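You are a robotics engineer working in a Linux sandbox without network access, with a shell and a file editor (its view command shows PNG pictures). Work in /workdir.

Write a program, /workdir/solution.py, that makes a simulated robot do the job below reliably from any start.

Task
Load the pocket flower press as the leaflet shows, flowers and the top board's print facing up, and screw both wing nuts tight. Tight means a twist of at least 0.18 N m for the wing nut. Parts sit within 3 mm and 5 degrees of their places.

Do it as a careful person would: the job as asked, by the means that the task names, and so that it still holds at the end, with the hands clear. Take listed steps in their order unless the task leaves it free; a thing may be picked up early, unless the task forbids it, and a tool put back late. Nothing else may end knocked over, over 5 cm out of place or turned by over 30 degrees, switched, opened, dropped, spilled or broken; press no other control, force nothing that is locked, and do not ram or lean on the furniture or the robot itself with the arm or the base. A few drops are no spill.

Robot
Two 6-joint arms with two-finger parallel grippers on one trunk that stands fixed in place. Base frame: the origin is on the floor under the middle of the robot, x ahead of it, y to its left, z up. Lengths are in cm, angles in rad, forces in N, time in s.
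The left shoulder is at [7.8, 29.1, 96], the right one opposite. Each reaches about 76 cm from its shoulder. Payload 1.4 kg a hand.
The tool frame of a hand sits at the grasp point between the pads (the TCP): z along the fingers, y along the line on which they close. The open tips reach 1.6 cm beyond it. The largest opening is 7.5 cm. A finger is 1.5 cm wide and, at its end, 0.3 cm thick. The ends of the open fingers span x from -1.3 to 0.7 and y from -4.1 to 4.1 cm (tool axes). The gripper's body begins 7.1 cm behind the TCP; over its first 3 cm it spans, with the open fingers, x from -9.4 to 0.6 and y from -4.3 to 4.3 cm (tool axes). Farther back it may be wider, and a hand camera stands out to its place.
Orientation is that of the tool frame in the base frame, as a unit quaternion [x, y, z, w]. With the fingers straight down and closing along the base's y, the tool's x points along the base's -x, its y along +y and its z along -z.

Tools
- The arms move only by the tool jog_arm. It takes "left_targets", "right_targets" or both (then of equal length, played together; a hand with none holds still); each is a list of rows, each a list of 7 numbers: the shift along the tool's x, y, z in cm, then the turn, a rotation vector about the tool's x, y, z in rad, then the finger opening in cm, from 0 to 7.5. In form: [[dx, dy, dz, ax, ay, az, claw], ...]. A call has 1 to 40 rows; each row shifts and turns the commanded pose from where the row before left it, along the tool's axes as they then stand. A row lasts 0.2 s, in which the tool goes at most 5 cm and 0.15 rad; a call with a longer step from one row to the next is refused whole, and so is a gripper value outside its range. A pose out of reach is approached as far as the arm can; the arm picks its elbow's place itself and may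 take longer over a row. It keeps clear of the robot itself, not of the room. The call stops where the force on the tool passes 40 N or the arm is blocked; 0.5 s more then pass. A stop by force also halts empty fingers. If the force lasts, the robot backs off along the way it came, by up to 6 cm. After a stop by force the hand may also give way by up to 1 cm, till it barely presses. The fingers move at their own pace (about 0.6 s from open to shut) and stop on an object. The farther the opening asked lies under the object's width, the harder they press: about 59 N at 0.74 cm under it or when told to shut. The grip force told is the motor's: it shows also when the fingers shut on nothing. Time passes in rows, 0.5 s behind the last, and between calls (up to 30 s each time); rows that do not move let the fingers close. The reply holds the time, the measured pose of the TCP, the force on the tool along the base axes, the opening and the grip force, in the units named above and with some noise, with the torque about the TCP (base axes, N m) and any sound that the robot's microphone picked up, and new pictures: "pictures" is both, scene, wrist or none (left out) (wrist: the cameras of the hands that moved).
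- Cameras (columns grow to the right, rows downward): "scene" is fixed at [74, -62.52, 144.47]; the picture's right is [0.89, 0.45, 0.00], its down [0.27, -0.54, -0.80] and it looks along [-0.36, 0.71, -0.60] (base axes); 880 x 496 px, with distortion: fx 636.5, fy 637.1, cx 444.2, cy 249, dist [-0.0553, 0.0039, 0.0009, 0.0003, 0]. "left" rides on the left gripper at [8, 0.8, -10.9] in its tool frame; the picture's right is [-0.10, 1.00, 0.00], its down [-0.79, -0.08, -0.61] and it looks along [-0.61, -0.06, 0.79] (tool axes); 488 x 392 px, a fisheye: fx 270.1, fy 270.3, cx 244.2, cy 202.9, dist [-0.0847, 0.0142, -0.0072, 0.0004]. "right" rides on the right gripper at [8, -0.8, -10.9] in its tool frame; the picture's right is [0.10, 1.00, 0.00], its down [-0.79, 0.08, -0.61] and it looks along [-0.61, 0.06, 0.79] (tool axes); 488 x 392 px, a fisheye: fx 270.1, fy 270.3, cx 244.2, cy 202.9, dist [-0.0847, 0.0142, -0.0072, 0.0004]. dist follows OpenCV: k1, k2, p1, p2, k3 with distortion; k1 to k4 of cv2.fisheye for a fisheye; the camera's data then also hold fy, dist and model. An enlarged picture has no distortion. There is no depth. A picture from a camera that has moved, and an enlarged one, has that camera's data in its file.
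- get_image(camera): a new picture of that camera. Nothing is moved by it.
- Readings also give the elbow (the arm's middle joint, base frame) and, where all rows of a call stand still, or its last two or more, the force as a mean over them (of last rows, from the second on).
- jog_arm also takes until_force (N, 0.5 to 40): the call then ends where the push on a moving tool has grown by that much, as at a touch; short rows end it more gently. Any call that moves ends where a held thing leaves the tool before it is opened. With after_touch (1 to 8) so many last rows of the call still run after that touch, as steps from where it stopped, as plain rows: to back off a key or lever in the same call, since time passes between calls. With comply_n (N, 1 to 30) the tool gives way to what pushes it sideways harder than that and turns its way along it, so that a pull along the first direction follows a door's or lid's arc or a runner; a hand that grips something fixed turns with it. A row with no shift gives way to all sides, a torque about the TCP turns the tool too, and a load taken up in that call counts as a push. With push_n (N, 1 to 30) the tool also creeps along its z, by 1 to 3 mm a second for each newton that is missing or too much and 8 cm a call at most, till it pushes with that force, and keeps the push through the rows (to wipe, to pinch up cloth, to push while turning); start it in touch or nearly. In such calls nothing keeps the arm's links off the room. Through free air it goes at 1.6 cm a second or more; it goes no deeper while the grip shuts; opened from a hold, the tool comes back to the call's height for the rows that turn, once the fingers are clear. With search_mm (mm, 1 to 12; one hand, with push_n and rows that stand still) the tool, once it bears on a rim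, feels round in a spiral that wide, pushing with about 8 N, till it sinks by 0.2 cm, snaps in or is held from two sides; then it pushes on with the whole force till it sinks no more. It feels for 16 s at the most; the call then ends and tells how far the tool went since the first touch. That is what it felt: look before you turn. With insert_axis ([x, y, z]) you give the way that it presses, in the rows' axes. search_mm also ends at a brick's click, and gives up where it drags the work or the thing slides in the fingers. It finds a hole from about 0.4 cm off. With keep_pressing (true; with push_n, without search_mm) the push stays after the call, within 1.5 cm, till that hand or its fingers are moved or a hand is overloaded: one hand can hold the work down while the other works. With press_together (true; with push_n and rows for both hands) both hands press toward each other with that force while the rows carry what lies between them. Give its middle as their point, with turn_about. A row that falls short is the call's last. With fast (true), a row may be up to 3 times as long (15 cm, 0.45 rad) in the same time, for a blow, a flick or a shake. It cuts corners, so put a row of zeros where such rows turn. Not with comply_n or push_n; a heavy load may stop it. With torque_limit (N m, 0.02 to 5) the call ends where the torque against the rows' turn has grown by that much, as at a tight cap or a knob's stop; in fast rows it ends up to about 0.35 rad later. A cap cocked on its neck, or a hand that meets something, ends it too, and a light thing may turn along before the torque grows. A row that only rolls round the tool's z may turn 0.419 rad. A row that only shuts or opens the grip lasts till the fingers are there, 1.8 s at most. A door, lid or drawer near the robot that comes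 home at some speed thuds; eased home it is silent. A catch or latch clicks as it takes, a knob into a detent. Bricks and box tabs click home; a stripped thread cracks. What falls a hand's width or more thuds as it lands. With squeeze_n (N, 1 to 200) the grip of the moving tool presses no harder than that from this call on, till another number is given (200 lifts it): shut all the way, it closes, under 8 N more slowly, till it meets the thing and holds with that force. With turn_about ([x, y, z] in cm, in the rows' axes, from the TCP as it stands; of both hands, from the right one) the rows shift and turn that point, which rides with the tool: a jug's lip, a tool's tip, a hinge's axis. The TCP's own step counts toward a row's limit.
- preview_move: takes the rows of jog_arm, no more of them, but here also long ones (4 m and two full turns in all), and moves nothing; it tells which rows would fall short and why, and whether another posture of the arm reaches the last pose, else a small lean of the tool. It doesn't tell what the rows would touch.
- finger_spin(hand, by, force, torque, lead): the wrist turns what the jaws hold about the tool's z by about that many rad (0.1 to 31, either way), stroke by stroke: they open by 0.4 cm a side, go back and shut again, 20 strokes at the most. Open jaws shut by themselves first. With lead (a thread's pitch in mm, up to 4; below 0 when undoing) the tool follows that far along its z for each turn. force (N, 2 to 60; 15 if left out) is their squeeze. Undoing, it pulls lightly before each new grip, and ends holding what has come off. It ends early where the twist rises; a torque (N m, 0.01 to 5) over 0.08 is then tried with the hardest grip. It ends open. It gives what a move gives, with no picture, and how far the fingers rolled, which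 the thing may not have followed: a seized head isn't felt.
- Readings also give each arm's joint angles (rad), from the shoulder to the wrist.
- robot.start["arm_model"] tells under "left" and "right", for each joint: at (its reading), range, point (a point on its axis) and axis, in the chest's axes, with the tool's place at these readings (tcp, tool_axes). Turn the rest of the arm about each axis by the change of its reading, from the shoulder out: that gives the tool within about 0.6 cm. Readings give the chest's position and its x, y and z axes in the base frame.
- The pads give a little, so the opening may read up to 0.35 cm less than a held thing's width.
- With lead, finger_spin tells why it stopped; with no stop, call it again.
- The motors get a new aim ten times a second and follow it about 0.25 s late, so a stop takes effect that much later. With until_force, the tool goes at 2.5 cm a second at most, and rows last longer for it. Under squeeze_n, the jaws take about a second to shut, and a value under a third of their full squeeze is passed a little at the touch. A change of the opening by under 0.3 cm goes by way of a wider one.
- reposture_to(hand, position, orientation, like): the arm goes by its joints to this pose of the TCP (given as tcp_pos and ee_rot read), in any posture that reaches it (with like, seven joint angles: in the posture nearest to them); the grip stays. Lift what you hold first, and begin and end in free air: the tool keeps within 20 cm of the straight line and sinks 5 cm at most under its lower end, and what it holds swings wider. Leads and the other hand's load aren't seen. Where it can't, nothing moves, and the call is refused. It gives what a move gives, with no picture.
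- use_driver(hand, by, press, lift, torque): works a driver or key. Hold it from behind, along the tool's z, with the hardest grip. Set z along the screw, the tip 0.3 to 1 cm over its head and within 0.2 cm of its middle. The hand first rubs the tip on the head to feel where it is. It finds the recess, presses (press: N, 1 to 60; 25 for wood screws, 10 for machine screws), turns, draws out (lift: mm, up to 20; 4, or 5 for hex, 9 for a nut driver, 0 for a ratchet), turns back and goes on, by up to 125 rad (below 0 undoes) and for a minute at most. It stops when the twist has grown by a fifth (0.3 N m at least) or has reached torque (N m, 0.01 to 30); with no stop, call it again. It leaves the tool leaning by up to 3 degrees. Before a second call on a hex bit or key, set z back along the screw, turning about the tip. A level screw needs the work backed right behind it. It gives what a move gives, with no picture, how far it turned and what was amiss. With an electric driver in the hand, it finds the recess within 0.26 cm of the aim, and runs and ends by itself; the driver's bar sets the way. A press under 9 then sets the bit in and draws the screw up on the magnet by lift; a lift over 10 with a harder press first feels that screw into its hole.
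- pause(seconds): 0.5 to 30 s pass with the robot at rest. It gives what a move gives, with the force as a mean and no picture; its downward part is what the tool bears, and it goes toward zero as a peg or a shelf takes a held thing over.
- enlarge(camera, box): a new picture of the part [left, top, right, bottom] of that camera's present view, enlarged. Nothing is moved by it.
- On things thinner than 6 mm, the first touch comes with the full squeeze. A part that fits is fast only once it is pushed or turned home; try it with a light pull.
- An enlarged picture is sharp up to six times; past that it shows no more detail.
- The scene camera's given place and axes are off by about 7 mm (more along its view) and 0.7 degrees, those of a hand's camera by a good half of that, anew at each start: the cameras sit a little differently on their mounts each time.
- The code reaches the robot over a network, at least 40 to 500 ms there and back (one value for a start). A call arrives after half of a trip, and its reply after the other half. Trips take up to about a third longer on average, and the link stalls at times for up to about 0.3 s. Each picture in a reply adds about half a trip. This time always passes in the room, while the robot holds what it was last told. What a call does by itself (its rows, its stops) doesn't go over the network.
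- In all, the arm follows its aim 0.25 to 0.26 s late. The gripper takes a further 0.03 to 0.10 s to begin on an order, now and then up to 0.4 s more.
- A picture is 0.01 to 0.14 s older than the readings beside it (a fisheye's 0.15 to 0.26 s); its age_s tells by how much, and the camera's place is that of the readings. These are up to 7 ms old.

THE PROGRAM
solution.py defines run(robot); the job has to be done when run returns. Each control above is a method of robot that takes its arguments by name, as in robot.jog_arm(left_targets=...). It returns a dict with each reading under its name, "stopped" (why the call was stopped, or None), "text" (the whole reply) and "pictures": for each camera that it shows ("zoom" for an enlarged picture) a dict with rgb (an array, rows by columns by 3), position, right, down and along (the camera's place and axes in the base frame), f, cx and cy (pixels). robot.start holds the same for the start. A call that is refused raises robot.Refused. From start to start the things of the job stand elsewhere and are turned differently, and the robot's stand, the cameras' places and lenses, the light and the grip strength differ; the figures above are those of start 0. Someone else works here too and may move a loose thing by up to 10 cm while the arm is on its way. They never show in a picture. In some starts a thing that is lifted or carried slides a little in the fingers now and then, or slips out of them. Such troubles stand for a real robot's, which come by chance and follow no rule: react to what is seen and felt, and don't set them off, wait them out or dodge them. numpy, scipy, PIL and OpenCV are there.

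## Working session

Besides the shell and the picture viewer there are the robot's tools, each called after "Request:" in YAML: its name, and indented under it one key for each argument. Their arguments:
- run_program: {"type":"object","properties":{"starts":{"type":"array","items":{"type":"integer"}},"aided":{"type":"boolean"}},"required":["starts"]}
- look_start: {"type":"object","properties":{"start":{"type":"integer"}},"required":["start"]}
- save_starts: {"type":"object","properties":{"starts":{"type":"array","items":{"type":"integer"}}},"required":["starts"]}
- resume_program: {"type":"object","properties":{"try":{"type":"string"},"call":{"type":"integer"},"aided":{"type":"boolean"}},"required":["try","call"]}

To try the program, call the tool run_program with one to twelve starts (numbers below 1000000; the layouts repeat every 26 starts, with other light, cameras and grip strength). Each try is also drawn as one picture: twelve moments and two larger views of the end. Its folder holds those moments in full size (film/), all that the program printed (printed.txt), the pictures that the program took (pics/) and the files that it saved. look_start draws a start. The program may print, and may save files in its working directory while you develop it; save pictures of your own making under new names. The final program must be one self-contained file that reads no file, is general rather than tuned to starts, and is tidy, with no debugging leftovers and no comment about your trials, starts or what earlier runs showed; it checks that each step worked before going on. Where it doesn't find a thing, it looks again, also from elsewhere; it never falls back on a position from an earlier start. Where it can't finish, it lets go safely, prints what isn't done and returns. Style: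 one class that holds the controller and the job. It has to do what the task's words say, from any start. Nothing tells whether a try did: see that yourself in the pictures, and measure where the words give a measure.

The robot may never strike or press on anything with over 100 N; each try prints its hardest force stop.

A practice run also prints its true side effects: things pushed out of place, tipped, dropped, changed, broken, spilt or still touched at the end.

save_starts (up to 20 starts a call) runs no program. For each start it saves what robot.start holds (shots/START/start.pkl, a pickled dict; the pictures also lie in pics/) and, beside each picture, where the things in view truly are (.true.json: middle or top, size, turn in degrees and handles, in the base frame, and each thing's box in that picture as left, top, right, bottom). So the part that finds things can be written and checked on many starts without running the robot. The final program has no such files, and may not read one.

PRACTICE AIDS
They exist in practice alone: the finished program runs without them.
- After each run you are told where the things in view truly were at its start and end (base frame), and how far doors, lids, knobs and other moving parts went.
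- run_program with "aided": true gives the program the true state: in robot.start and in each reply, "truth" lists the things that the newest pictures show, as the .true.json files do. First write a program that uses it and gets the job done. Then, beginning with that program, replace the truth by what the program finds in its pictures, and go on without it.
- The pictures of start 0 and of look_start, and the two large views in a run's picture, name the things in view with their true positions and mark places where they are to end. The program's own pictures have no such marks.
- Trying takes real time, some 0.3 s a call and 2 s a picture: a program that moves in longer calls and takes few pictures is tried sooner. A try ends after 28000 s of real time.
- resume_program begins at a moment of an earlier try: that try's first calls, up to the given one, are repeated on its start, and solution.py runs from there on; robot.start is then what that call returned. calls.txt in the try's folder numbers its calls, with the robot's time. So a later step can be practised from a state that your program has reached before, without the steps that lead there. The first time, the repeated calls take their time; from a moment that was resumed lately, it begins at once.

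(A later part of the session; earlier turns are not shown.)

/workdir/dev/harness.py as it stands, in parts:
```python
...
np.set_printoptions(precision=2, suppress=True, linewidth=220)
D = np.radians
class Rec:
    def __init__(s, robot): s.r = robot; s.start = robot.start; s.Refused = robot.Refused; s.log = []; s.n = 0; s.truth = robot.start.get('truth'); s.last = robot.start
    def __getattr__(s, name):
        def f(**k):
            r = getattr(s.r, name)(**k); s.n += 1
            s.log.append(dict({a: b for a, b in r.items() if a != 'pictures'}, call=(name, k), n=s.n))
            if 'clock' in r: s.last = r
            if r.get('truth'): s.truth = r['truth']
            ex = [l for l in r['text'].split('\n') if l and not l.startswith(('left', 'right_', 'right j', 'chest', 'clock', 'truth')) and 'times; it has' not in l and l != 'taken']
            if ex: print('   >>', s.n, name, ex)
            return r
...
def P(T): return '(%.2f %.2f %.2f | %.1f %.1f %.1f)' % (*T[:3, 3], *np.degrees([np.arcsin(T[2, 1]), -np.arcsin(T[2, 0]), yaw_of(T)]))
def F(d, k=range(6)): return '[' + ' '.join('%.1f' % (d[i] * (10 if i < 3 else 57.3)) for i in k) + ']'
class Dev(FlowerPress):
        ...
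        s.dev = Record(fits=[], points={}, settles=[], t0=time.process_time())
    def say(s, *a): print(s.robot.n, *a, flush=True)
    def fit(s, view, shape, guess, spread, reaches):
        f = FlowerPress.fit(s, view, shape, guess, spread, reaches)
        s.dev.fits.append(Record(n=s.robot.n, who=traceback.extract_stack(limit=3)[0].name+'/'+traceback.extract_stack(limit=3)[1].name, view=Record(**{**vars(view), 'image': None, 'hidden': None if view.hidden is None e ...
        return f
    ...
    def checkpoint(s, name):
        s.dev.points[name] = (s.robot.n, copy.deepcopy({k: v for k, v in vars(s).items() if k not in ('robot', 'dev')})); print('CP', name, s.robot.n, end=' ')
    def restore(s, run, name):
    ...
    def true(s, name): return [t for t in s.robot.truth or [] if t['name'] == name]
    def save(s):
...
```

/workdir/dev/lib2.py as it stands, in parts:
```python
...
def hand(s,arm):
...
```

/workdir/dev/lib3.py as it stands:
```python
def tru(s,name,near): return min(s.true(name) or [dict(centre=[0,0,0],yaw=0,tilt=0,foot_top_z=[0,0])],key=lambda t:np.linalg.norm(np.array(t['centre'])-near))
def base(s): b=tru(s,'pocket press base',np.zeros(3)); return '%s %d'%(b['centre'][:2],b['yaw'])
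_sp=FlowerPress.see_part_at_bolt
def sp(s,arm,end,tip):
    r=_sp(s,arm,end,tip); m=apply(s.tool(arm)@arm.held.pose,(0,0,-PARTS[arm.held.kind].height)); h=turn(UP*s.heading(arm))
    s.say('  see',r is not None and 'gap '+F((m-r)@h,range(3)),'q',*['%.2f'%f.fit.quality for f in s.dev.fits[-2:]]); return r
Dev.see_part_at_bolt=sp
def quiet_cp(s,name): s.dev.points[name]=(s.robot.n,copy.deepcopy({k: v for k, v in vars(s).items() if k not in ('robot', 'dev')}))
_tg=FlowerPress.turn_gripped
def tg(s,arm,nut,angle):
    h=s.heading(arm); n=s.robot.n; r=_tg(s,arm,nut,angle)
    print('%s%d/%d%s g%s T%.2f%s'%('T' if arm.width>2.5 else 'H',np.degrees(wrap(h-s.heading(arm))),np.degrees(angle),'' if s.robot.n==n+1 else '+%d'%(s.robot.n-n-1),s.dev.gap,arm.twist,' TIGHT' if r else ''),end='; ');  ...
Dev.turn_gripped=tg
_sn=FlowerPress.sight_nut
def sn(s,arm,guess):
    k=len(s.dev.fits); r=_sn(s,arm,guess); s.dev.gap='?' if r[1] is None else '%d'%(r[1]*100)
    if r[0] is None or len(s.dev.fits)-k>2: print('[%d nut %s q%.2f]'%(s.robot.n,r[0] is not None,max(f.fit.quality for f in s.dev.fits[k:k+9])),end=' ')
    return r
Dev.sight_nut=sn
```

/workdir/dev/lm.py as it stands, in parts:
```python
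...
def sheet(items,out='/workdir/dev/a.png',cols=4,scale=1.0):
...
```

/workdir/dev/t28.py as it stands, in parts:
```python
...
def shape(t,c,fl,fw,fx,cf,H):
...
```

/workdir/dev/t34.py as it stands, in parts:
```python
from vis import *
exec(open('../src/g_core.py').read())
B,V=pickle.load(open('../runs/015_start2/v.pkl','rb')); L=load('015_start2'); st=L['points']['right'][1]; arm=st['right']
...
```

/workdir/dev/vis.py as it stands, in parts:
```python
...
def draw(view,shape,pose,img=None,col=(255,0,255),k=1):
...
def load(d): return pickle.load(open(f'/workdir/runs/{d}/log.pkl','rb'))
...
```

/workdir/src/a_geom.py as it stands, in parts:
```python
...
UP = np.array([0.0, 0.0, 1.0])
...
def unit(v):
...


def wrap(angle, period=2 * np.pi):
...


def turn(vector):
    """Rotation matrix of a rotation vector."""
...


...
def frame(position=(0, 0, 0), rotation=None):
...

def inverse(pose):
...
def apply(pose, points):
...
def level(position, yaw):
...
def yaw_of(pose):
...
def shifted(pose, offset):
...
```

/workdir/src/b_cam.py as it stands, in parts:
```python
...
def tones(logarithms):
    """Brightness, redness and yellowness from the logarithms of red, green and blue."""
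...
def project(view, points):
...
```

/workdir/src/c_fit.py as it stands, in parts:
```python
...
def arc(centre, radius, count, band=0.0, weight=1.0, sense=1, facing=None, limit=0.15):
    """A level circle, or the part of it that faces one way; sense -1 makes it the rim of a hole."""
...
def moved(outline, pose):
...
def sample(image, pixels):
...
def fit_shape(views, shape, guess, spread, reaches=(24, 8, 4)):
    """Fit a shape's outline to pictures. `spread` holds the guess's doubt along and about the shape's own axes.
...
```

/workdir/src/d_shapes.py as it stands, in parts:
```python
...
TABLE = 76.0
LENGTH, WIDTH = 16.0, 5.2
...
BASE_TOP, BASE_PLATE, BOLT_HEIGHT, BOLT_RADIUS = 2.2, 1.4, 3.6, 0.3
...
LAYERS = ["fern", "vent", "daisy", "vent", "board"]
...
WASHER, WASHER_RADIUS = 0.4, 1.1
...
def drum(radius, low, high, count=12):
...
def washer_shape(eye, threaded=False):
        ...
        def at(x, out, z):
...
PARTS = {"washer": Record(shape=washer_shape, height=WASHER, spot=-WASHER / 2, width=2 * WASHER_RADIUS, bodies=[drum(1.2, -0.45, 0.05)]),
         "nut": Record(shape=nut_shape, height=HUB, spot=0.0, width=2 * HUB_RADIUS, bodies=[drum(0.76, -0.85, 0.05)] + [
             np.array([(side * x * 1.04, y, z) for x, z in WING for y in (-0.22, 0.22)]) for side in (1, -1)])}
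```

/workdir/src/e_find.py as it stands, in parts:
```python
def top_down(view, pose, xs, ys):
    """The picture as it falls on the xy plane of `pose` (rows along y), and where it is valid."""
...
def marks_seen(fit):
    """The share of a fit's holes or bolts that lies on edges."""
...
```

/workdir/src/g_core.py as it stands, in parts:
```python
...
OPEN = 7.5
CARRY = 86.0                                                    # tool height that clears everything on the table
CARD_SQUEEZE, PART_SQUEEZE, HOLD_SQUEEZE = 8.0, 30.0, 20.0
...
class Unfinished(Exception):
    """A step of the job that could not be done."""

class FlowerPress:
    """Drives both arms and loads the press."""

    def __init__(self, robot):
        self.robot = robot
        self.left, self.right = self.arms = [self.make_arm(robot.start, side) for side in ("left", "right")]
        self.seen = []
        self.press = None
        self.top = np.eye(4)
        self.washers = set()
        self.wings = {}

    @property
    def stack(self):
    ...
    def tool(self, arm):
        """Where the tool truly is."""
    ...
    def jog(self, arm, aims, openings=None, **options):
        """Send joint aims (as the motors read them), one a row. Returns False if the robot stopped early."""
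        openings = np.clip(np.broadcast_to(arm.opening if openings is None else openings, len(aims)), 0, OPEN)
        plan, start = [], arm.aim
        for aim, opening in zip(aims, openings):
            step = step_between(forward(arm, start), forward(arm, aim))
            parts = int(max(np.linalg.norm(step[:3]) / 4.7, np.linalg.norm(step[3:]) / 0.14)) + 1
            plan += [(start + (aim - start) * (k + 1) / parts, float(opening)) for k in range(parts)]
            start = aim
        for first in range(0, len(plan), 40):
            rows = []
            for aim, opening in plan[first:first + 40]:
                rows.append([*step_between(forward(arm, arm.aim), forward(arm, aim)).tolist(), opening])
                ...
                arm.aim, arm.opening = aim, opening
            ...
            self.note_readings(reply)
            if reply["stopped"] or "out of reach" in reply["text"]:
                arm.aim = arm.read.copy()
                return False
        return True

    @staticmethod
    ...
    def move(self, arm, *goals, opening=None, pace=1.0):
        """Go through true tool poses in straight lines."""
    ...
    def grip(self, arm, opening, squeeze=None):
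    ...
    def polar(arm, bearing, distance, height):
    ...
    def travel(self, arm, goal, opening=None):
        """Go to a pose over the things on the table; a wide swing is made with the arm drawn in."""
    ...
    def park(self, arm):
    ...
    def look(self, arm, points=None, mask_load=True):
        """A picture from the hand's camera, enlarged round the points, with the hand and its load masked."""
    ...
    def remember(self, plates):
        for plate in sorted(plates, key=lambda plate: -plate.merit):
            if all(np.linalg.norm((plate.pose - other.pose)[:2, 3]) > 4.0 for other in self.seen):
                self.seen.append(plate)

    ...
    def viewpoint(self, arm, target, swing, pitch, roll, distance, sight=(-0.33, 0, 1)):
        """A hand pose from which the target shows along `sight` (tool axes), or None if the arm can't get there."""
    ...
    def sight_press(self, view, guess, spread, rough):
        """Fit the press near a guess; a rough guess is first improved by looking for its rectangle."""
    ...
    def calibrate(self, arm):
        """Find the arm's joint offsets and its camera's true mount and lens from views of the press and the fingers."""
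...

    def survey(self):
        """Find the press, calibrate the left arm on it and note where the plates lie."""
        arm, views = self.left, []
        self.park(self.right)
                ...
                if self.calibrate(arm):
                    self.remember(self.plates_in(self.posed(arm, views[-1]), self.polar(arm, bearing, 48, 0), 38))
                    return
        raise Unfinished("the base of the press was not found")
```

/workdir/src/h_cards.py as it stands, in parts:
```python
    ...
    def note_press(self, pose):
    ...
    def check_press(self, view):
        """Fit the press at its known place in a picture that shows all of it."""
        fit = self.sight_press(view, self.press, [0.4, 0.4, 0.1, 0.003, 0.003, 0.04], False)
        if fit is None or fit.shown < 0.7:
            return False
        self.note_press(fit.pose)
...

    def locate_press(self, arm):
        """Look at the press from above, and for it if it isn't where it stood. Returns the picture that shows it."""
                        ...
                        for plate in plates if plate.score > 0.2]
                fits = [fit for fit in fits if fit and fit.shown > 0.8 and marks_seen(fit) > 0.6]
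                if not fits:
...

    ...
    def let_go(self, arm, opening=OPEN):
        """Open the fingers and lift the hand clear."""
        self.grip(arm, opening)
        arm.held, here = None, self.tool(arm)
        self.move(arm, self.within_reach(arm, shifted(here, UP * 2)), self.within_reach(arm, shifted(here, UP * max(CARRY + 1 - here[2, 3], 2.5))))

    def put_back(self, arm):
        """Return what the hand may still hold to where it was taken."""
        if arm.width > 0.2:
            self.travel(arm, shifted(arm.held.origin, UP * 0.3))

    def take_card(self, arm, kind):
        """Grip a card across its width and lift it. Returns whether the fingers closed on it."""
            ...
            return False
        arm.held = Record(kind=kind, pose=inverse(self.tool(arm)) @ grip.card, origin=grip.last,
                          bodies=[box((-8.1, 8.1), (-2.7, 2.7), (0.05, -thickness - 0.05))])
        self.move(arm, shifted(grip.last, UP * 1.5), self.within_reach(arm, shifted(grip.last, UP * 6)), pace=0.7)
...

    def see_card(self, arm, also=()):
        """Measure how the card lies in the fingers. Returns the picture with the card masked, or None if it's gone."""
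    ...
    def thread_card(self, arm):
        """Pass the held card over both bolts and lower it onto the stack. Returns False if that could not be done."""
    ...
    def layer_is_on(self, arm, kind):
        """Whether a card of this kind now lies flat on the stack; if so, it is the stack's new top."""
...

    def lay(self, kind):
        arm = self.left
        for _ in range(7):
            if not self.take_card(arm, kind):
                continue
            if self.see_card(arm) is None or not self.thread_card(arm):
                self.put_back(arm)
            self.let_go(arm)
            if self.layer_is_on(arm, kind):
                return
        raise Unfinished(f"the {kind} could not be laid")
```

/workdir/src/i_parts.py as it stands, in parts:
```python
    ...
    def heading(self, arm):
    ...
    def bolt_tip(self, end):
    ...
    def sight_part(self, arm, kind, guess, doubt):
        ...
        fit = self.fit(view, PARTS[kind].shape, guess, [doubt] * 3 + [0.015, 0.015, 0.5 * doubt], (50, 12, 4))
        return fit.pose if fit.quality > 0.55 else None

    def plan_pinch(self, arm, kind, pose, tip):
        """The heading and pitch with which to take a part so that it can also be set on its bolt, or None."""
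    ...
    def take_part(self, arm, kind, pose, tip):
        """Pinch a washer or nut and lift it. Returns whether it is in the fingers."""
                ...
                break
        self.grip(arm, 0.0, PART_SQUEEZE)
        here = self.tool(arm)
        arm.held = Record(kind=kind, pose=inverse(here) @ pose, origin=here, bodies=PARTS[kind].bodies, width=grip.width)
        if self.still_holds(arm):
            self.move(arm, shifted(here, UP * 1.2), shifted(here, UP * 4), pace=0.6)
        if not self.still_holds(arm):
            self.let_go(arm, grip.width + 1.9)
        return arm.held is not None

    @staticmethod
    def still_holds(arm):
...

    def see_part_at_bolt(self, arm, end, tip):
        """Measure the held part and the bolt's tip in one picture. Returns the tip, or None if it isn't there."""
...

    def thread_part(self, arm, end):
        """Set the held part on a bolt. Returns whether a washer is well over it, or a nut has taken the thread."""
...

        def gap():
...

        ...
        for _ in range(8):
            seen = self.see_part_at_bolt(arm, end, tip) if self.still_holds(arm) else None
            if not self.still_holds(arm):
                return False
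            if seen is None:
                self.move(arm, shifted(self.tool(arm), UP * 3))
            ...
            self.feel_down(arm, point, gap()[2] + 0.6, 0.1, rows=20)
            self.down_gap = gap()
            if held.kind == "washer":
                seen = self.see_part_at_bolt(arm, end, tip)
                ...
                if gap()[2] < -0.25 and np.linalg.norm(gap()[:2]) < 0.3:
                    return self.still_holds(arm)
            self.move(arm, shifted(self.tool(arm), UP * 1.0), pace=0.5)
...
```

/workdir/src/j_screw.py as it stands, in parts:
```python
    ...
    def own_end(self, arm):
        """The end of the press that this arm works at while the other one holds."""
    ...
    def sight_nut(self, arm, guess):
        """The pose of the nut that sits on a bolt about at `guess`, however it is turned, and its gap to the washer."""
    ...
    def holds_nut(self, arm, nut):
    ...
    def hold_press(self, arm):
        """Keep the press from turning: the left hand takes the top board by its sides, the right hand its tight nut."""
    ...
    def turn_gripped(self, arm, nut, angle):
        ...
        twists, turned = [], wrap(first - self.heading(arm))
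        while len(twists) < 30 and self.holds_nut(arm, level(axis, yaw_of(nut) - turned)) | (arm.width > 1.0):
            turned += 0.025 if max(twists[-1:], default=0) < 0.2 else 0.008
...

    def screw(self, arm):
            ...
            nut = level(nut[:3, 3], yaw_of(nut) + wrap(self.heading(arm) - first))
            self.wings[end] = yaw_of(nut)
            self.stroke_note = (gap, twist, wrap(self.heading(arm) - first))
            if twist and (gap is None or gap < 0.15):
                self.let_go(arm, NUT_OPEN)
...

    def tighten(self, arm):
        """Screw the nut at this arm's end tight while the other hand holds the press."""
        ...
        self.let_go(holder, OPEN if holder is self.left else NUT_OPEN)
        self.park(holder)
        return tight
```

```bash
cd /workdir; cat >> src/e_find.py <<'E'


def match_shape(view, shape, middle, radius, turns, grain=0.06):
    """Poses round `middle` at which a small shape, turned in one of the given ways, lies on edges; with their scores."""
    span = int(2.8 / grain)
    axis = np.arange(-int(radius / grain) - span, int(radius / grain) + span + 1) * grain
    image, valid = top_down(view, frame(middle), axis, axis)
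    gy, gx = np.gradient(cv2.GaussianBlur(image, (0, 0), 1.0), axis=(0, 1))
    xx, xy, yy = ((a * b).sum(2) for a, b in ((gx, gx), (gx, gy), (gy, gy)))
    scale = cv2.erode(valid.astype(np.float32), np.ones((5, 5))) / (xx + yy + 0.025 ** 2)
    fields = [cv2.GaussianBlur(field * scale, (0, 0), 0.7) for field in (xx - yy, 2 * xy)]
    eye, scores = view.pose[:3, 3] - middle, []
    for rotation in turns:
        outline = moved(shape(eye @ rotation), frame(rotation=rotation))
        spots, ahead = ((eye + (points - eye) * eye[2] / (eye[2] - points[:, 2:]))[:, :2]
                        for points in (outline[:, :3], outline[:, :3] + 0.01 * outline[:, 3:6]))
        angle = 2 * np.arctan2(*(ahead - spots).T[::-1])
        cells = np.clip(np.round(spots / grain).astype(int) + span, 0, 2 * span)
        score = 0.0
        for field, wanted in zip(fields, (-np.cos(angle), -np.sin(angle))):
            kernel = np.zeros((2 * span + 1,) * 2, np.float32)
            np.add.at(kernel, (cells[:, 1], cells[:, 0]), wanted * outline[:, 10] / outline[:, 10].sum())
            score = score + cv2.filter2D(field, -1, kernel)
        scores.append(score[span:-span, span:-span])
    best, which = np.max(scores, 0), np.argmax(scores, 0)
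    rows, columns = np.nonzero((best == cv2.dilate(best, np.ones((21, 21)))) & (best > 0.1))
    return [Record(pose=frame(middle + [axis[span + column], axis[span + row], 0], turns[which[row, column]]), score=best[row, column])
            for row, column in zip(rows, columns)]


def part_colour(view, kind, pose):
    """Whether a part's top has its metal's colour: grey for a washer, brass for a nut."""
    ring = apply(pose, arc(np.zeros(3), 0.75 if kind == "washer" else 0.52, 16)[:, :3])
    light, red, yellow = np.median(tones(np.log(sample(view.image, project(view, ring)[None])))[0], 0)
    return abs(red) < 0.4 and abs(yellow) < 0.6 if kind == "washer" else yellow > 0.8


def find_parts(view, kind, middle, radius, tile=4.0):
    """The upright washers or nuts that a picture shows round a point, best first."""
    turns = [turn(UP * yaw) for yaw in np.arange(0, np.pi if kind == "nut" else 0.1, np.pi / 14)]
    steps = np.arange(-np.ceil(radius / tile / 2 - 0.5), np.ceil(radius / tile / 2 - 0.5) + 1) * 2 * tile
    middles = [middle + [x, y, 0] for x in steps for y in steps if np.hypot(x, y) < radius + tile]
    matches = [match for at in middles for match in match_shape(view, PARTS[kind].shape, at, tile, turns)
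               if part_colour(view, kind, match.pose)]
    found = []
    for match in sorted(matches, key=lambda match: -match.score)[:8]:
        fit = fit_shape([view], PARTS[kind].shape, match.pose, [0.8, 0.8, 1.2, 0.02, 0.02, 0.15], (8, 4, 3))
        if fit.quality > 0.5 and fit.shown > 0.7 and all(np.linalg.norm((fit.pose - other.pose)[:2, 3]) > 1 for other in found):
            found.append(Record(kind=kind, pose=fit.pose, merit=fit.quality + match.score, score=match.score))
    return sorted(found, key=lambda part: -part.merit)
E
cd dev; cat > t43.py <<'E'
from fits import *
import time
pose,views=pickle.load(open('../runs/015_start2/v.pkl','rb')); print(pose[:3,3],np.degrees(yaw_of(pose)),len(views))
it=[]
for v in views[:6]:
    v.image=v.rgb.astype(np.float32)+12; im=v.rgb.copy()
    for kind,z in (('washer',78.2),('nut',77.6)):
        t=time.time(); F=find_parts(v,kind,np.r_[pose[:2,3],z],12)
        print(kind,'f%.0f'%v.focal[0],'%.1fs'%(time.time()-t),*['%s q%.2f s%.2f'%(f.pose[:3,3],f.merit-f.score,f.score) for f in F])
        for f in F: draw(v,PARTS[kind].shape,f.pose,im)
    it.append(('',im))
sheet(it,cols=3)
E
python t43.py
```

```text
[ 54.7 -13.8  76.8] -58.00000000000001 7
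washer f265 0.4s [ 51.07 -13.08  77.54] q0.82 s0.69 [ 53.85 -17.91  77.76] q0.77 s0.58 [46.87 -2.67 79.12] q0.76 s0.31 [ 53.13 -22.74  79.01] q0.74 s0.31 [ 49.62 -22.69  79.58] q0.74 s0.31 [ 57.76 -15.03  78.83] q0.67 s0.31
nut f265 0.8s [ 43.72 -19.53  77.72] q0.57 s0.25
washer f551 0.3s [ 54.05 -17.33  77.84] q0.88 s0.88 [ 51.05 -12.58  77.85] q0.85 s0.86
nut f551 1.2s [ 54.88 -10.13  76.87] q0.88 s0.63 [ 58.02 -14.93  76.72] q0.86 s0.63
washer f1318 0.3s
nut f1318 1.1s [ 57.82 -14.97  77.03] q0.89 s0.64
washer f394 0.3s [ 54.37 -17.47  77.8 ] q0.91 s0.86 [ 51.38 -12.7   77.87] q0.90 s0.85 [61.46 -3.06 78.22] q0.65 s0.31 [ 60.23 -19.12  78.65] q0.64 s0.30 [ 53.06 -22.96  78.88] q0.56 s0.30
nut f394 1.2s [ 55.45 -10.31  76.73] q0.83 s0.62
washer f1359 0.3s [ 54.4  -17.47  77.78] q0.87 s0.64
nut f1359 1.1s
washer f421 0.3s [ 54.39 -17.3   77.68] q0.90 s0.80 [ 51.37 -12.57  77.74] q0.87 s0.81 [58.09 -3.28 78.41] q0.65 s0.36 [49.94 -2.6  78.11] q0.69 s0.31
nut f421 1.2s [55.41 -9.82 76.63] q0.84 s0.65 [ 58.4  -14.79  76.69] q0.82 s0.64 [49.49 -8.33 78.3 ] q0.55 s0.43
```

View /workdir/dev/a.png

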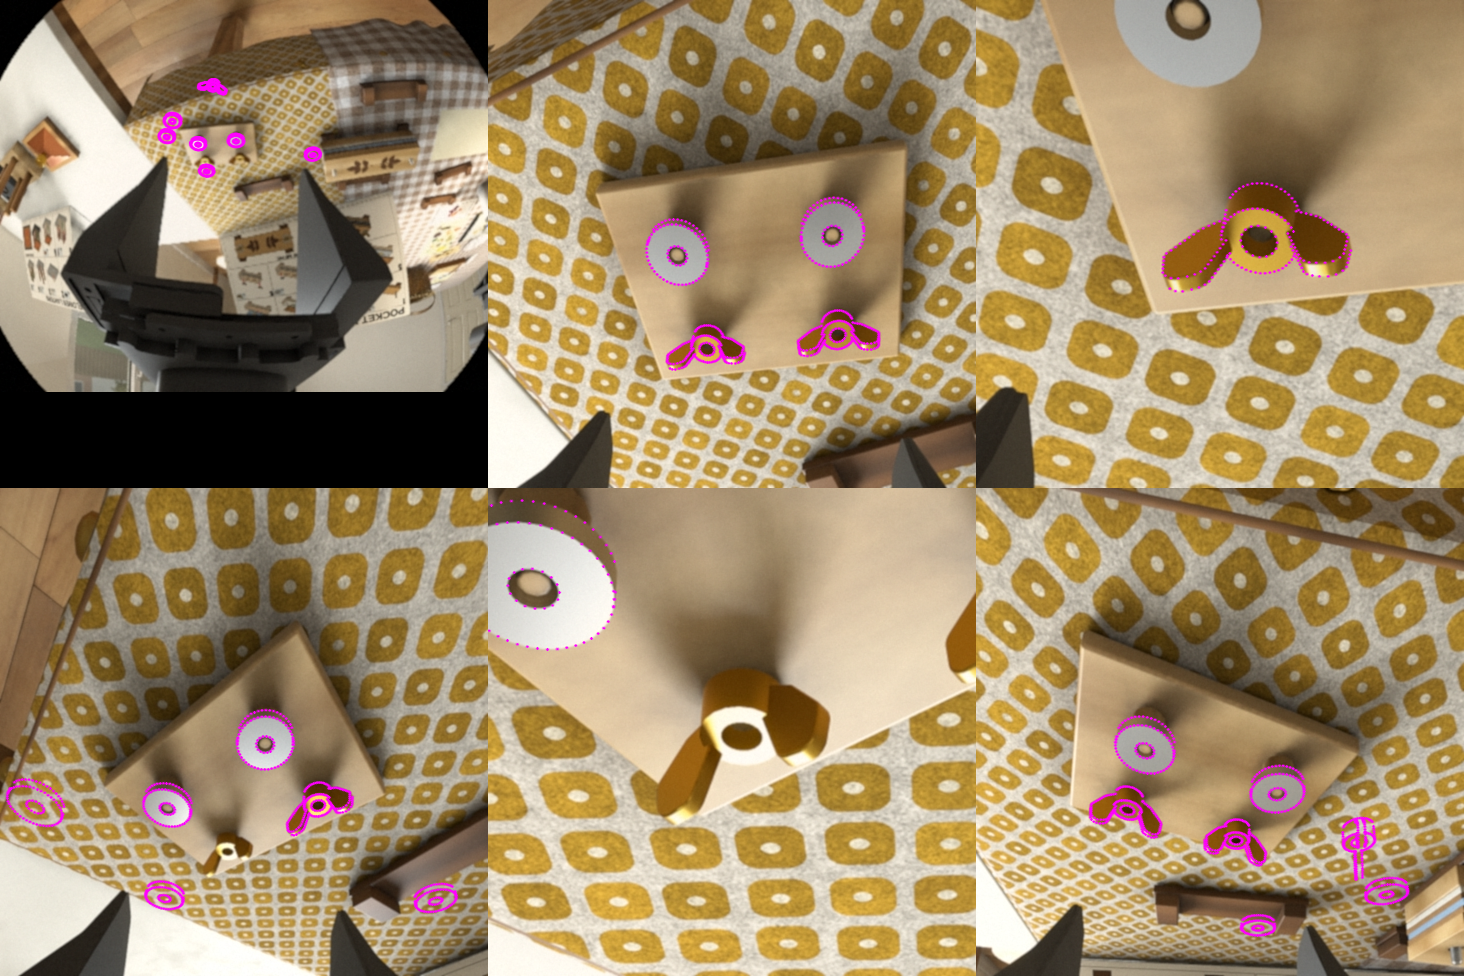

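```bash
cd /workdir; python - <<'E'
import re
def sub(path,a,b,n=1):
    s=open(path).read(); assert a in s,(path,a); open(path,'w').write(s.replace(a,b,n))
s=open('src/e_find.py').read()
i=s.index('def part_colour'); j=s.index('def find_parts')
s=s[:i]+s[j:]
s=s.replace("""    matches = [match for at in middles for match in match_shape(view, PARTS[kind].shape, at, tile, turns)
               if part_colour(view, kind, match.pose)]
""","""    matches = [match for at in middles for match in match_shape(view, PARTS[kind].shape, at, tile, turns)]
""").replace("(best > 0.1)","(best > 0.3)")
s=s.replace("""        if fit.quality > 0.5 and fit.shown > 0.7 and all(np.linalg.norm((fit.pose - other.pose)[:2, 3]) > 1 for other in found):
            found.append(Record(kind=kind, pose=fit.pose, merit=fit.quality + match.score, score=match.score))""",
"""        new = all(np.linalg.norm((fit.pose - other.pose)[:2, 3]) > 1 for other in found)
        if new and fit.quality + match.score > 1.12 and fit.shown > 0.7:
            found.append(Record(kind=kind, pose=fit.pose, merit=fit.quality + match.score))""")
open('src/e_find.py','w').write(s)

g='src/g_core.py'
sub(g,'''class FlowerPress:''','''class Slipped(Exception):
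    """What a hand carried has left its fingers."""


class FlowerPress:''')
sub(g,'''            if reply["stopped"] or "out of reach" in reply["text"]:
                arm.aim = arm.read.copy()
                return False
        return True
''','''            stopped = reply["stopped"] or "out of reach" in reply["text"]
            if stopped:
                arm.aim = arm.read.copy()
            if arm.held and arm.opening == 0 and (arm.width < arm.held.width - 0.6 or "left the tool" in reply["text"]):
                raise Slipped()
            if stopped:
                return False
        return True
''')
sub(g,'''            if all(np.linalg.norm((plate.pose - other.pose)[:2, 3]) > 4.0 for other in self.seen):
                self.seen.append(plate)''','''            if all(np.linalg.norm((plate.pose - other.pose)[:2, 3]) > 4.0 for other in self.seen):
                self.seen.append(plate)''')
sub(g,"        self.seen = []\n","        self.seen, self.loose = [], []\n")
sub(g,'''        """Find the press, calibrate the left arm on it and note where the plates lie."""''','''        """Find the press, calibrate both arms on it and note where the plates lie."""''')
sub(g,'''self.polar(arm, bearing, 48, 0), 38))
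                    return
''','''self.polar(arm, bearing, 48, 0), 38))
                    return self.calibrate_right()
''')
sub(g,'''    def survey(self):''','''    def calibrate_right(self):
        for _ in range(3):
            self.park(self.left)
            done = self.calibrate(self.right)
            self.park(self.right)
            if done:
                return
            self.locate_press(self.left)
        raise Unfinished("the right hand's camera could not be set by the press")

    def survey(self):''')

h='src/h_cards.py'
sub(h,'''        fit = self.sight_press(view, self.press, [0.4, 0.4, 0.1, 0.003, 0.003, 0.04], False)
        if fit is None or fit.shown < 0.7:''','''        fit = self.sight_press(view, self.press, [0.4, 0.4, 0.1, 0.003, 0.003, 0.04], False)
        fit = fit or self.sight_press(view, self.press, [0.8, 0.8, 0.15, 0.005, 0.005, 0.06], True)
        if fit is None or fit.shown < 0.7:''')
sub(h,"fits = [fit for fit in fits if fit and fit.shown > 0.8 and marks_seen(fit) > 0.6]","fits = [fit for fit in fits if fit and fit.shown > 0.8 and (marks_seen(fit) > 0.6 or self.washers)]")
sub(h,"origin=grip.last,\n","origin=grip.last, width=WIDTH,\n")
sub(h,'''        if arm.width > 0.2:
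            self.travel(arm, shifted(arm.held.origin, UP * 0.3))''','''        self.travel(arm, shifted(arm.held.origin, UP * 0.3))''')
s=open(h).read(); i=s.index('    def lay(self')
s=s[:i]+'''    def lay(self, kind):
        arm = self.left
        for _ in range(9):
            try:
                if not self.take_card(arm, kind):
                    continue
                if self.see_card(arm) is None or not self.thread_card(arm):
                    self.put_back(arm)
            except Slipped:
                pass
            left_at = self.tool(arm) @ arm.held.pose
            self.let_go(arm)
            if np.linalg.norm((left_at - self.press)[:2, 3]) < 6 and self.layer_is_on(arm, kind):
                return
            self.seen.append(Record(kind=kind, pose=level(np.r_[left_at[:2, 3], TABLE + 2.0], yaw_of(left_at)), merit=9.0))
        raise Unfinished(f"the {kind} could not be laid")
'''
open(h,'w').write(s)
sub(h,'''        self.grip(arm, opening)
        arm.held, here = None, self.tool(arm)''','''        arm.held = None
        self.grip(arm, opening)
        here = self.tool(arm)''')

p='src/i_parts.py'
sub(p,'''        return fit.pose if fit.quality > 0.55 else None

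    def plan_pinch''','''        if fit.quality > 0.65:
            return fit.pose
        parts = self.loose_parts(self.look(arm, apply(guess, drum(5.0, -1.0, 1.2))), kind, guess[:3, 3], 4.0)
        return min(parts, key=lambda part: np.linalg.norm((part.pose - guess)[:2, 3])).pose if parts else None

    def loose_parts(self, view, kind, middle, radius):
        """The washers or nuts that a picture shows round a point, but for those on the bolts."""
        return [part for part in find_parts(view, kind, middle, radius)
                if all(np.linalg.norm((part.pose[:3, 3] - self.bolt_tip(end))[:2]) > 0.9 for end in (-1, 1))]

    def search_parts(self, arm, kind, near):
        """Look at the table patch by patch, outward from a point, until a washer or nut of this kind shows."""
        ring = [radius * np.array([np.cos(angle), np.sin(angle), 0]) for radius, count in ((0, 1), (13, 6), (25, 10))
                for angle in np.arange(count) * 2 * np.pi / count]
        for swing, spot in itertools.product((0.0, 0.5), np.r_[near[:2], TABLE + 1.6] + ring):
            bearing, distance = self.bearing(arm, spot)
            if not (28 < distance < 70 and -0.8 < bearing < 1.3):
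                continue
            pose = self.viewpoint(arm, self.polar(arm, bearing, min(distance, 56), spot[2]), swing, 0.15, 0, 29, (-0.2, 0, 1))
            if pose is None:
                continue
            self.travel(arm, pose, OPEN)
            view = self.look(arm, spot + drum(10.0, -1.0, 1.0))
            self.loose = [part for other in PARTS for part in self.loose_parts(view, other, spot, 11.0)]
            if any(part.kind == kind for part in self.loose):
                return
        raise Unfinished(f"a {kind} was not found")

    def plan_pinch''')
s=open(p).read(); i=s.index("        self.grip(arm, 0.0, PART_SQUEEZE)"); j=s.index("    def see_part_at_bolt")
s=s[:i]+'''        self.grip(arm, 0.0, PART_SQUEEZE)
        if not grip.width - 0.35 < arm.width < grip.width + 0.15:
            self.let_go(arm, grip.width + 1.9)
            return False
        here = self.tool(arm)
        arm.held = Record(kind=kind, pose=inverse(here) @ pose, origin=here, bodies=PARTS[kind].bodies, width=grip.width)
        self.move(arm, shifted(here, UP * 1.2), shifted(here, UP * 4), pace=0.6)
        return True

'''+s[j:]
s=s.replace('''            seen = self.see_part_at_bolt(arm, end, tip) if self.still_holds(arm) else None
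            if not self.still_holds(arm):
                return False
''','''            seen = self.see_part_at_bolt(arm, end, tip)
''').replace("return self.still_holds(arm)","return True").replace("            self.down_gap = gap()\n            if held","            if held").replace("                self.down_gap = gap()\n","")
s+='''
    def part_is_on(self, arm, kind, end):
        """Whether a washer lies flat round this bolt, or a nut stands upright on it."""
        self.locate_press(arm)
        seat = shifted(self.press, self.bolt_tip(end) - self.press[:3, 3] + UP * (self.stack + WASHER - BOLT_HEIGHT))
        if kind == "nut":
            nut = self.sight_nut(arm, level(seat[:3, 3] + UP * 1.25, self.wings.get(end, 0.0)))[0]
            return nut is not None and np.linalg.norm((nut - seat)[:2, 3]) < 0.6
        view = self.look(arm, apply(seat, drum(3.0, -1.0, 1.0)))
        fit = self.fit(view, lambda eye: washer_shape(eye, True), seat, [0.2, 0.2, 0.2, 0.01, 0.01, 0.01], (30, 10, 4))
        return fit.quality > 0.6 and np.abs((fit.pose - seat)[:3, 3]).max() < 0.5

    def put_on(self, kind, end):
        """Fetch a washer or nut and set it on the bolt at one end."""
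        arm = self.right
        self.park(self.left)
        for _ in range(8):
            if not any(part.kind == kind for part in self.loose):
                self.search_parts(arm, kind, self.parts_near)
            part = max((part for part in self.loose if part.kind == kind), key=lambda part: part.merit)
            self.loose, self.parts_near = [other for other in self.loose if other is not part], part.pose[:3, 3]
            try:
                if not self.take_part(arm, kind, part.pose, self.bolt_tip(end)):
                    self.loose = []
                    continue
                if not self.thread_part(arm, end):
                    self.put_back(arm)
            except Slipped:
                pass
            left_at = self.tool(arm) @ arm.held.pose
            self.wings[end] = yaw_of(left_at)
            self.let_go(arm, arm.held.width + 1.9)
            if np.linalg.norm((left_at[:3, 3] - self.bolt_tip(end))[:2]) < 3 and self.part_is_on(arm, kind, end):
                self.washers.add(end)
                return
            self.loose, self.parts_near = [], left_at[:3, 3]
        raise Unfinished(f"a {kind} could not be set on its bolt")
'''
open(p,'w').write(s)
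sub(g,"        self.wings = {}\n","        self.wings = {}\n        self.parts_near = self.polar(self.right, 0.33, 49, TABLE)\n")
sub('src/j_screw.py',"            self.wings[end] = yaw_of(nut)\n            self.stroke_note = (gap, twist, wrap(self.heading(arm) - first))\n","            self.wings[end] = yaw_of(nut)\n            self.note_press(shifted(self.press, nut[:3, 3] - self.bolt_tip(end)))\n")
sub('src/j_screw.py',"while len(twists) < 30 and self.holds_nut(arm, level(axis, yaw_of(nut) - turned)) | (arm.width > 1.0):","while len(twists) < 40 and arm.width > 1.0:")
sub('src/j_screw.py',"        self.park(holder)\n        return tight\n",'        self.park(holder)\n        if not tight:\n            raise Unfinished("a wing nut could not be screwed tight")\n')
E
cat > src/k_job.py <<'E'

    # ---- the job ---------------------------------------------------------------------------------------------

    def steps(self):
        """The leaflet's steps in their order, each with its name."""
        def part(kind, arm):
            return lambda: self.put_on(kind, self.own_end(arm))

        return [("finding the press", self.survey),
                *((f"laying the {kind}", lambda kind=kind: self.lay(kind)) for kind in LAYERS),
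                ("placing the press within both hands' reach", self.draw_near),
                ("the first washer", part("washer", self.right)),
                ("the second washer", part("washer", self.left)),
                ("the first wing nut", part("nut", self.right)),
                ("screwing the first wing nut", lambda: self.tighten(self.right)),
                ("the second wing nut", part("nut", self.left)),
                ("screwing the second wing nut", lambda: self.tighten(self.left)),
                ("trying the first wing nut again", lambda: self.tighten(self.right)),
                ("sliding the press back to its place", self.slide_back)]

    def slide_press(self, shift):
        """Slide the press over the table with the left hand."""
        arm = self.left
        self.hold_press(arm)
        self.move(arm, shifted(self.tool(arm), shift), pace=0.25)
        self.press = shifted(self.press, shift)
        self.let_go(arm)
        self.locate_press(arm)

    def draw_near(self):
        """Slide the press toward the right arm if that could not work at its bolts."""
        self.home = self.press[:3, 3]
        excess = max(self.bearing(self.right, self.bolt_tip(end))[1] for end in (-1, 1)) - 56.5
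        if excess > 1.0:
            self.slide_press(unit((self.right.hub - self.home) * [1, 1, 0]) * excess)
        self.park(self.left)
        self.locate_press(self.right)
        self.drawn = excess > 1.0

    def slide_back(self):
        if self.drawn and np.linalg.norm(self.home - self.press[:3, 3]) > 3.5:
            self.slide_press(self.home - self.press[:3, 3])

    def withdraw(self):
        """Put down whatever is held and take both hands away."""
        for arm in self.arms:
            if arm.held:
                try:
                    self.put_back(arm)
                except Slipped:
                    pass
            if self.tool(arm)[2, 3] < CARRY - 0.5 or arm.held:
                self.let_go(arm)
        for arm in self.arms:
            self.park(arm)

    def run(self):
        steps = self.steps()
        try:
            while steps:
                steps[0][1]()
                steps.pop(0)
        except (Unfinished, self.robot.Refused) as reason:
            print(f"Stopped: {reason}. Not done: {', '.join(name for name, _ in steps)}.")
        self.withdraw()
E
cat > dev/e20.py <<'E'
def run(robot):
    s=Dev(robot); go(s,0)
E
python - <<'E'
s=open('/workdir/dev/harness.py').read()
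i=s.index("    def take_card(s")
s=s[:i]
s=s.replace("def say(s, *a): print(s.robot.n, *a, flush=True)","def say(s, *a): print(s.robot.n, *a, flush=True, file=LOG)").replace("if ex: print('   >>', s.n, name, ex)","if ex: print('   >>', s.n, name, ex, file=LOG)")
s=s.replace("D = np.radians\n","D = np.radians\nLOG = open('log.txt', 'w')\n").replace("; print('CP', name, s.robot.n, end=' ')","; s.say('CP', name)")
s=s.replace("who=traceback.extract_stack(limit=3)[0].name+'/'+traceback.extract_stack(limit=3)[1].name","who='/'.join(x.name for x in traceback.extract_stack(limit=3)[:2])")
s+='''
def tru(s,name,near): return min(s.true(name) or [dict(centre=[0,0,0],yaw=0,tilt=0,foot_top_z=[0,0])],key=lambda t:np.linalg.norm(np.array(t['centre'])-near))
NOTES=[]
def short(x):
    if isinstance(x,np.ndarray) and x.shape==(4,4): return P(x)
    if isinstance(x,Record): return getattr(x,'side','rec')
    if isinstance(x,(float,np.floating)): return '%.2f'%x
    if isinstance(x,(tuple,list)): return '('+' '.join(map(short,x))+')'
    return str(x)
def traced(name,more=None,bad=None):
    inner=getattr(FlowerPress,name)
    def f(s,*a,**k):
        n=s.robot.n; k0=len(s.dev.fits)
        try: r=inner(s,*a,**k)
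        except Slipped:
            s.say(name,'SLIPPED',short(a[0]),P(s.tool(a[0])),a[0].width); NOTES.append('slip:%s:%s@%d'%(name,a[0].held.kind,s.robot.n)); raise
        s.say('%s<%d'%(name,n),*[short(x) for x in a if isinstance(x,(str,int,Record))],'->',short(r),'q',*['%.2f'%x.fit.quality for x in s.dev.fits[k0:][-3:]],more(s,r,*a) if more else '')
        if bad and bad(r): NOTES.append('%s@%d'%(name,s.robot.n))
        return r
    setattr(Dev,name,f)
no=lambda r: r is None or r is False or r is np.False_
traced('calibrate',lambda s,r,arm: '%s %s %s'%(P(s.press),np.degrees(arm.offsets),getattr(arm,'misfit','')),no)
traced('search'); traced('sight_card',None,no); traced('take_card',lambda s,r,arm,k: arm.width,no)
traced('see_card',lambda s,r,arm,*a: P(arm.held.pose),no); traced('lower_card',lambda s,r,*a: [F(h,[0,1,2]) for h in getattr(s,'holes',[])]); traced('thread_card',None,no)
traced('locate_press',lambda s,r,arm: P(s.press)); traced('layer_is_on',lambda s,r,*a: s.top_fit[2],no)
traced('search_parts',lambda s,r,*a: [(p.kind,p.pose[:3,3],round(float(p.merit),2)) for p in s.loose])
traced('sight_part',None,no); traced('take_part',lambda s,r,arm,*a: '%s p%d'%(arm.width,np.degrees(np.arcsin(-s.tool(arm)[2,0]))),no)
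traced('see_part_at_bolt',lambda s,r,arm,*a: r is not None and F((apply(s.tool(arm)@arm.held.pose,(0,0,-PARTS[arm.held.kind].height))-r)@turn(UP*s.heading(arm)),range(3)),no)
traced('thread_part',None,no); traced('part_is_on',None,no); traced('sight_nut',None,lambda r: r[0] is None); traced('hold_press',lambda s,r,arm: arm.width)
traced('turn_gripped',lambda s,r,arm,nut,a: 'w%.2f of %d to h%d T%.2f'%(arm.width,np.degrees(a),np.degrees(s.heading(arm)),arm.twist)); traced('screw',None,no); traced('slide_press')
def go(s,first,last=99):
    try:
        for i,(name,step) in enumerate(s.steps()):
            if first<=i<last: s.checkpoint('s%d'%i); step()
        s.checkpoint('end'); print('DONE',end=' ')
    except Unfinished as e: print('UNFINISHED',name,e,s.robot.n,end=' ')
    except Exception: print(traceback.format_exc()[-700:])
    try: s.withdraw()
    finally: print(*NOTES[:14],end=' '); s.save()
'''
open('/workdir/dev/harness.py','w').write(s)
E
dev/build.sh e20
```

```text
(no output)
```

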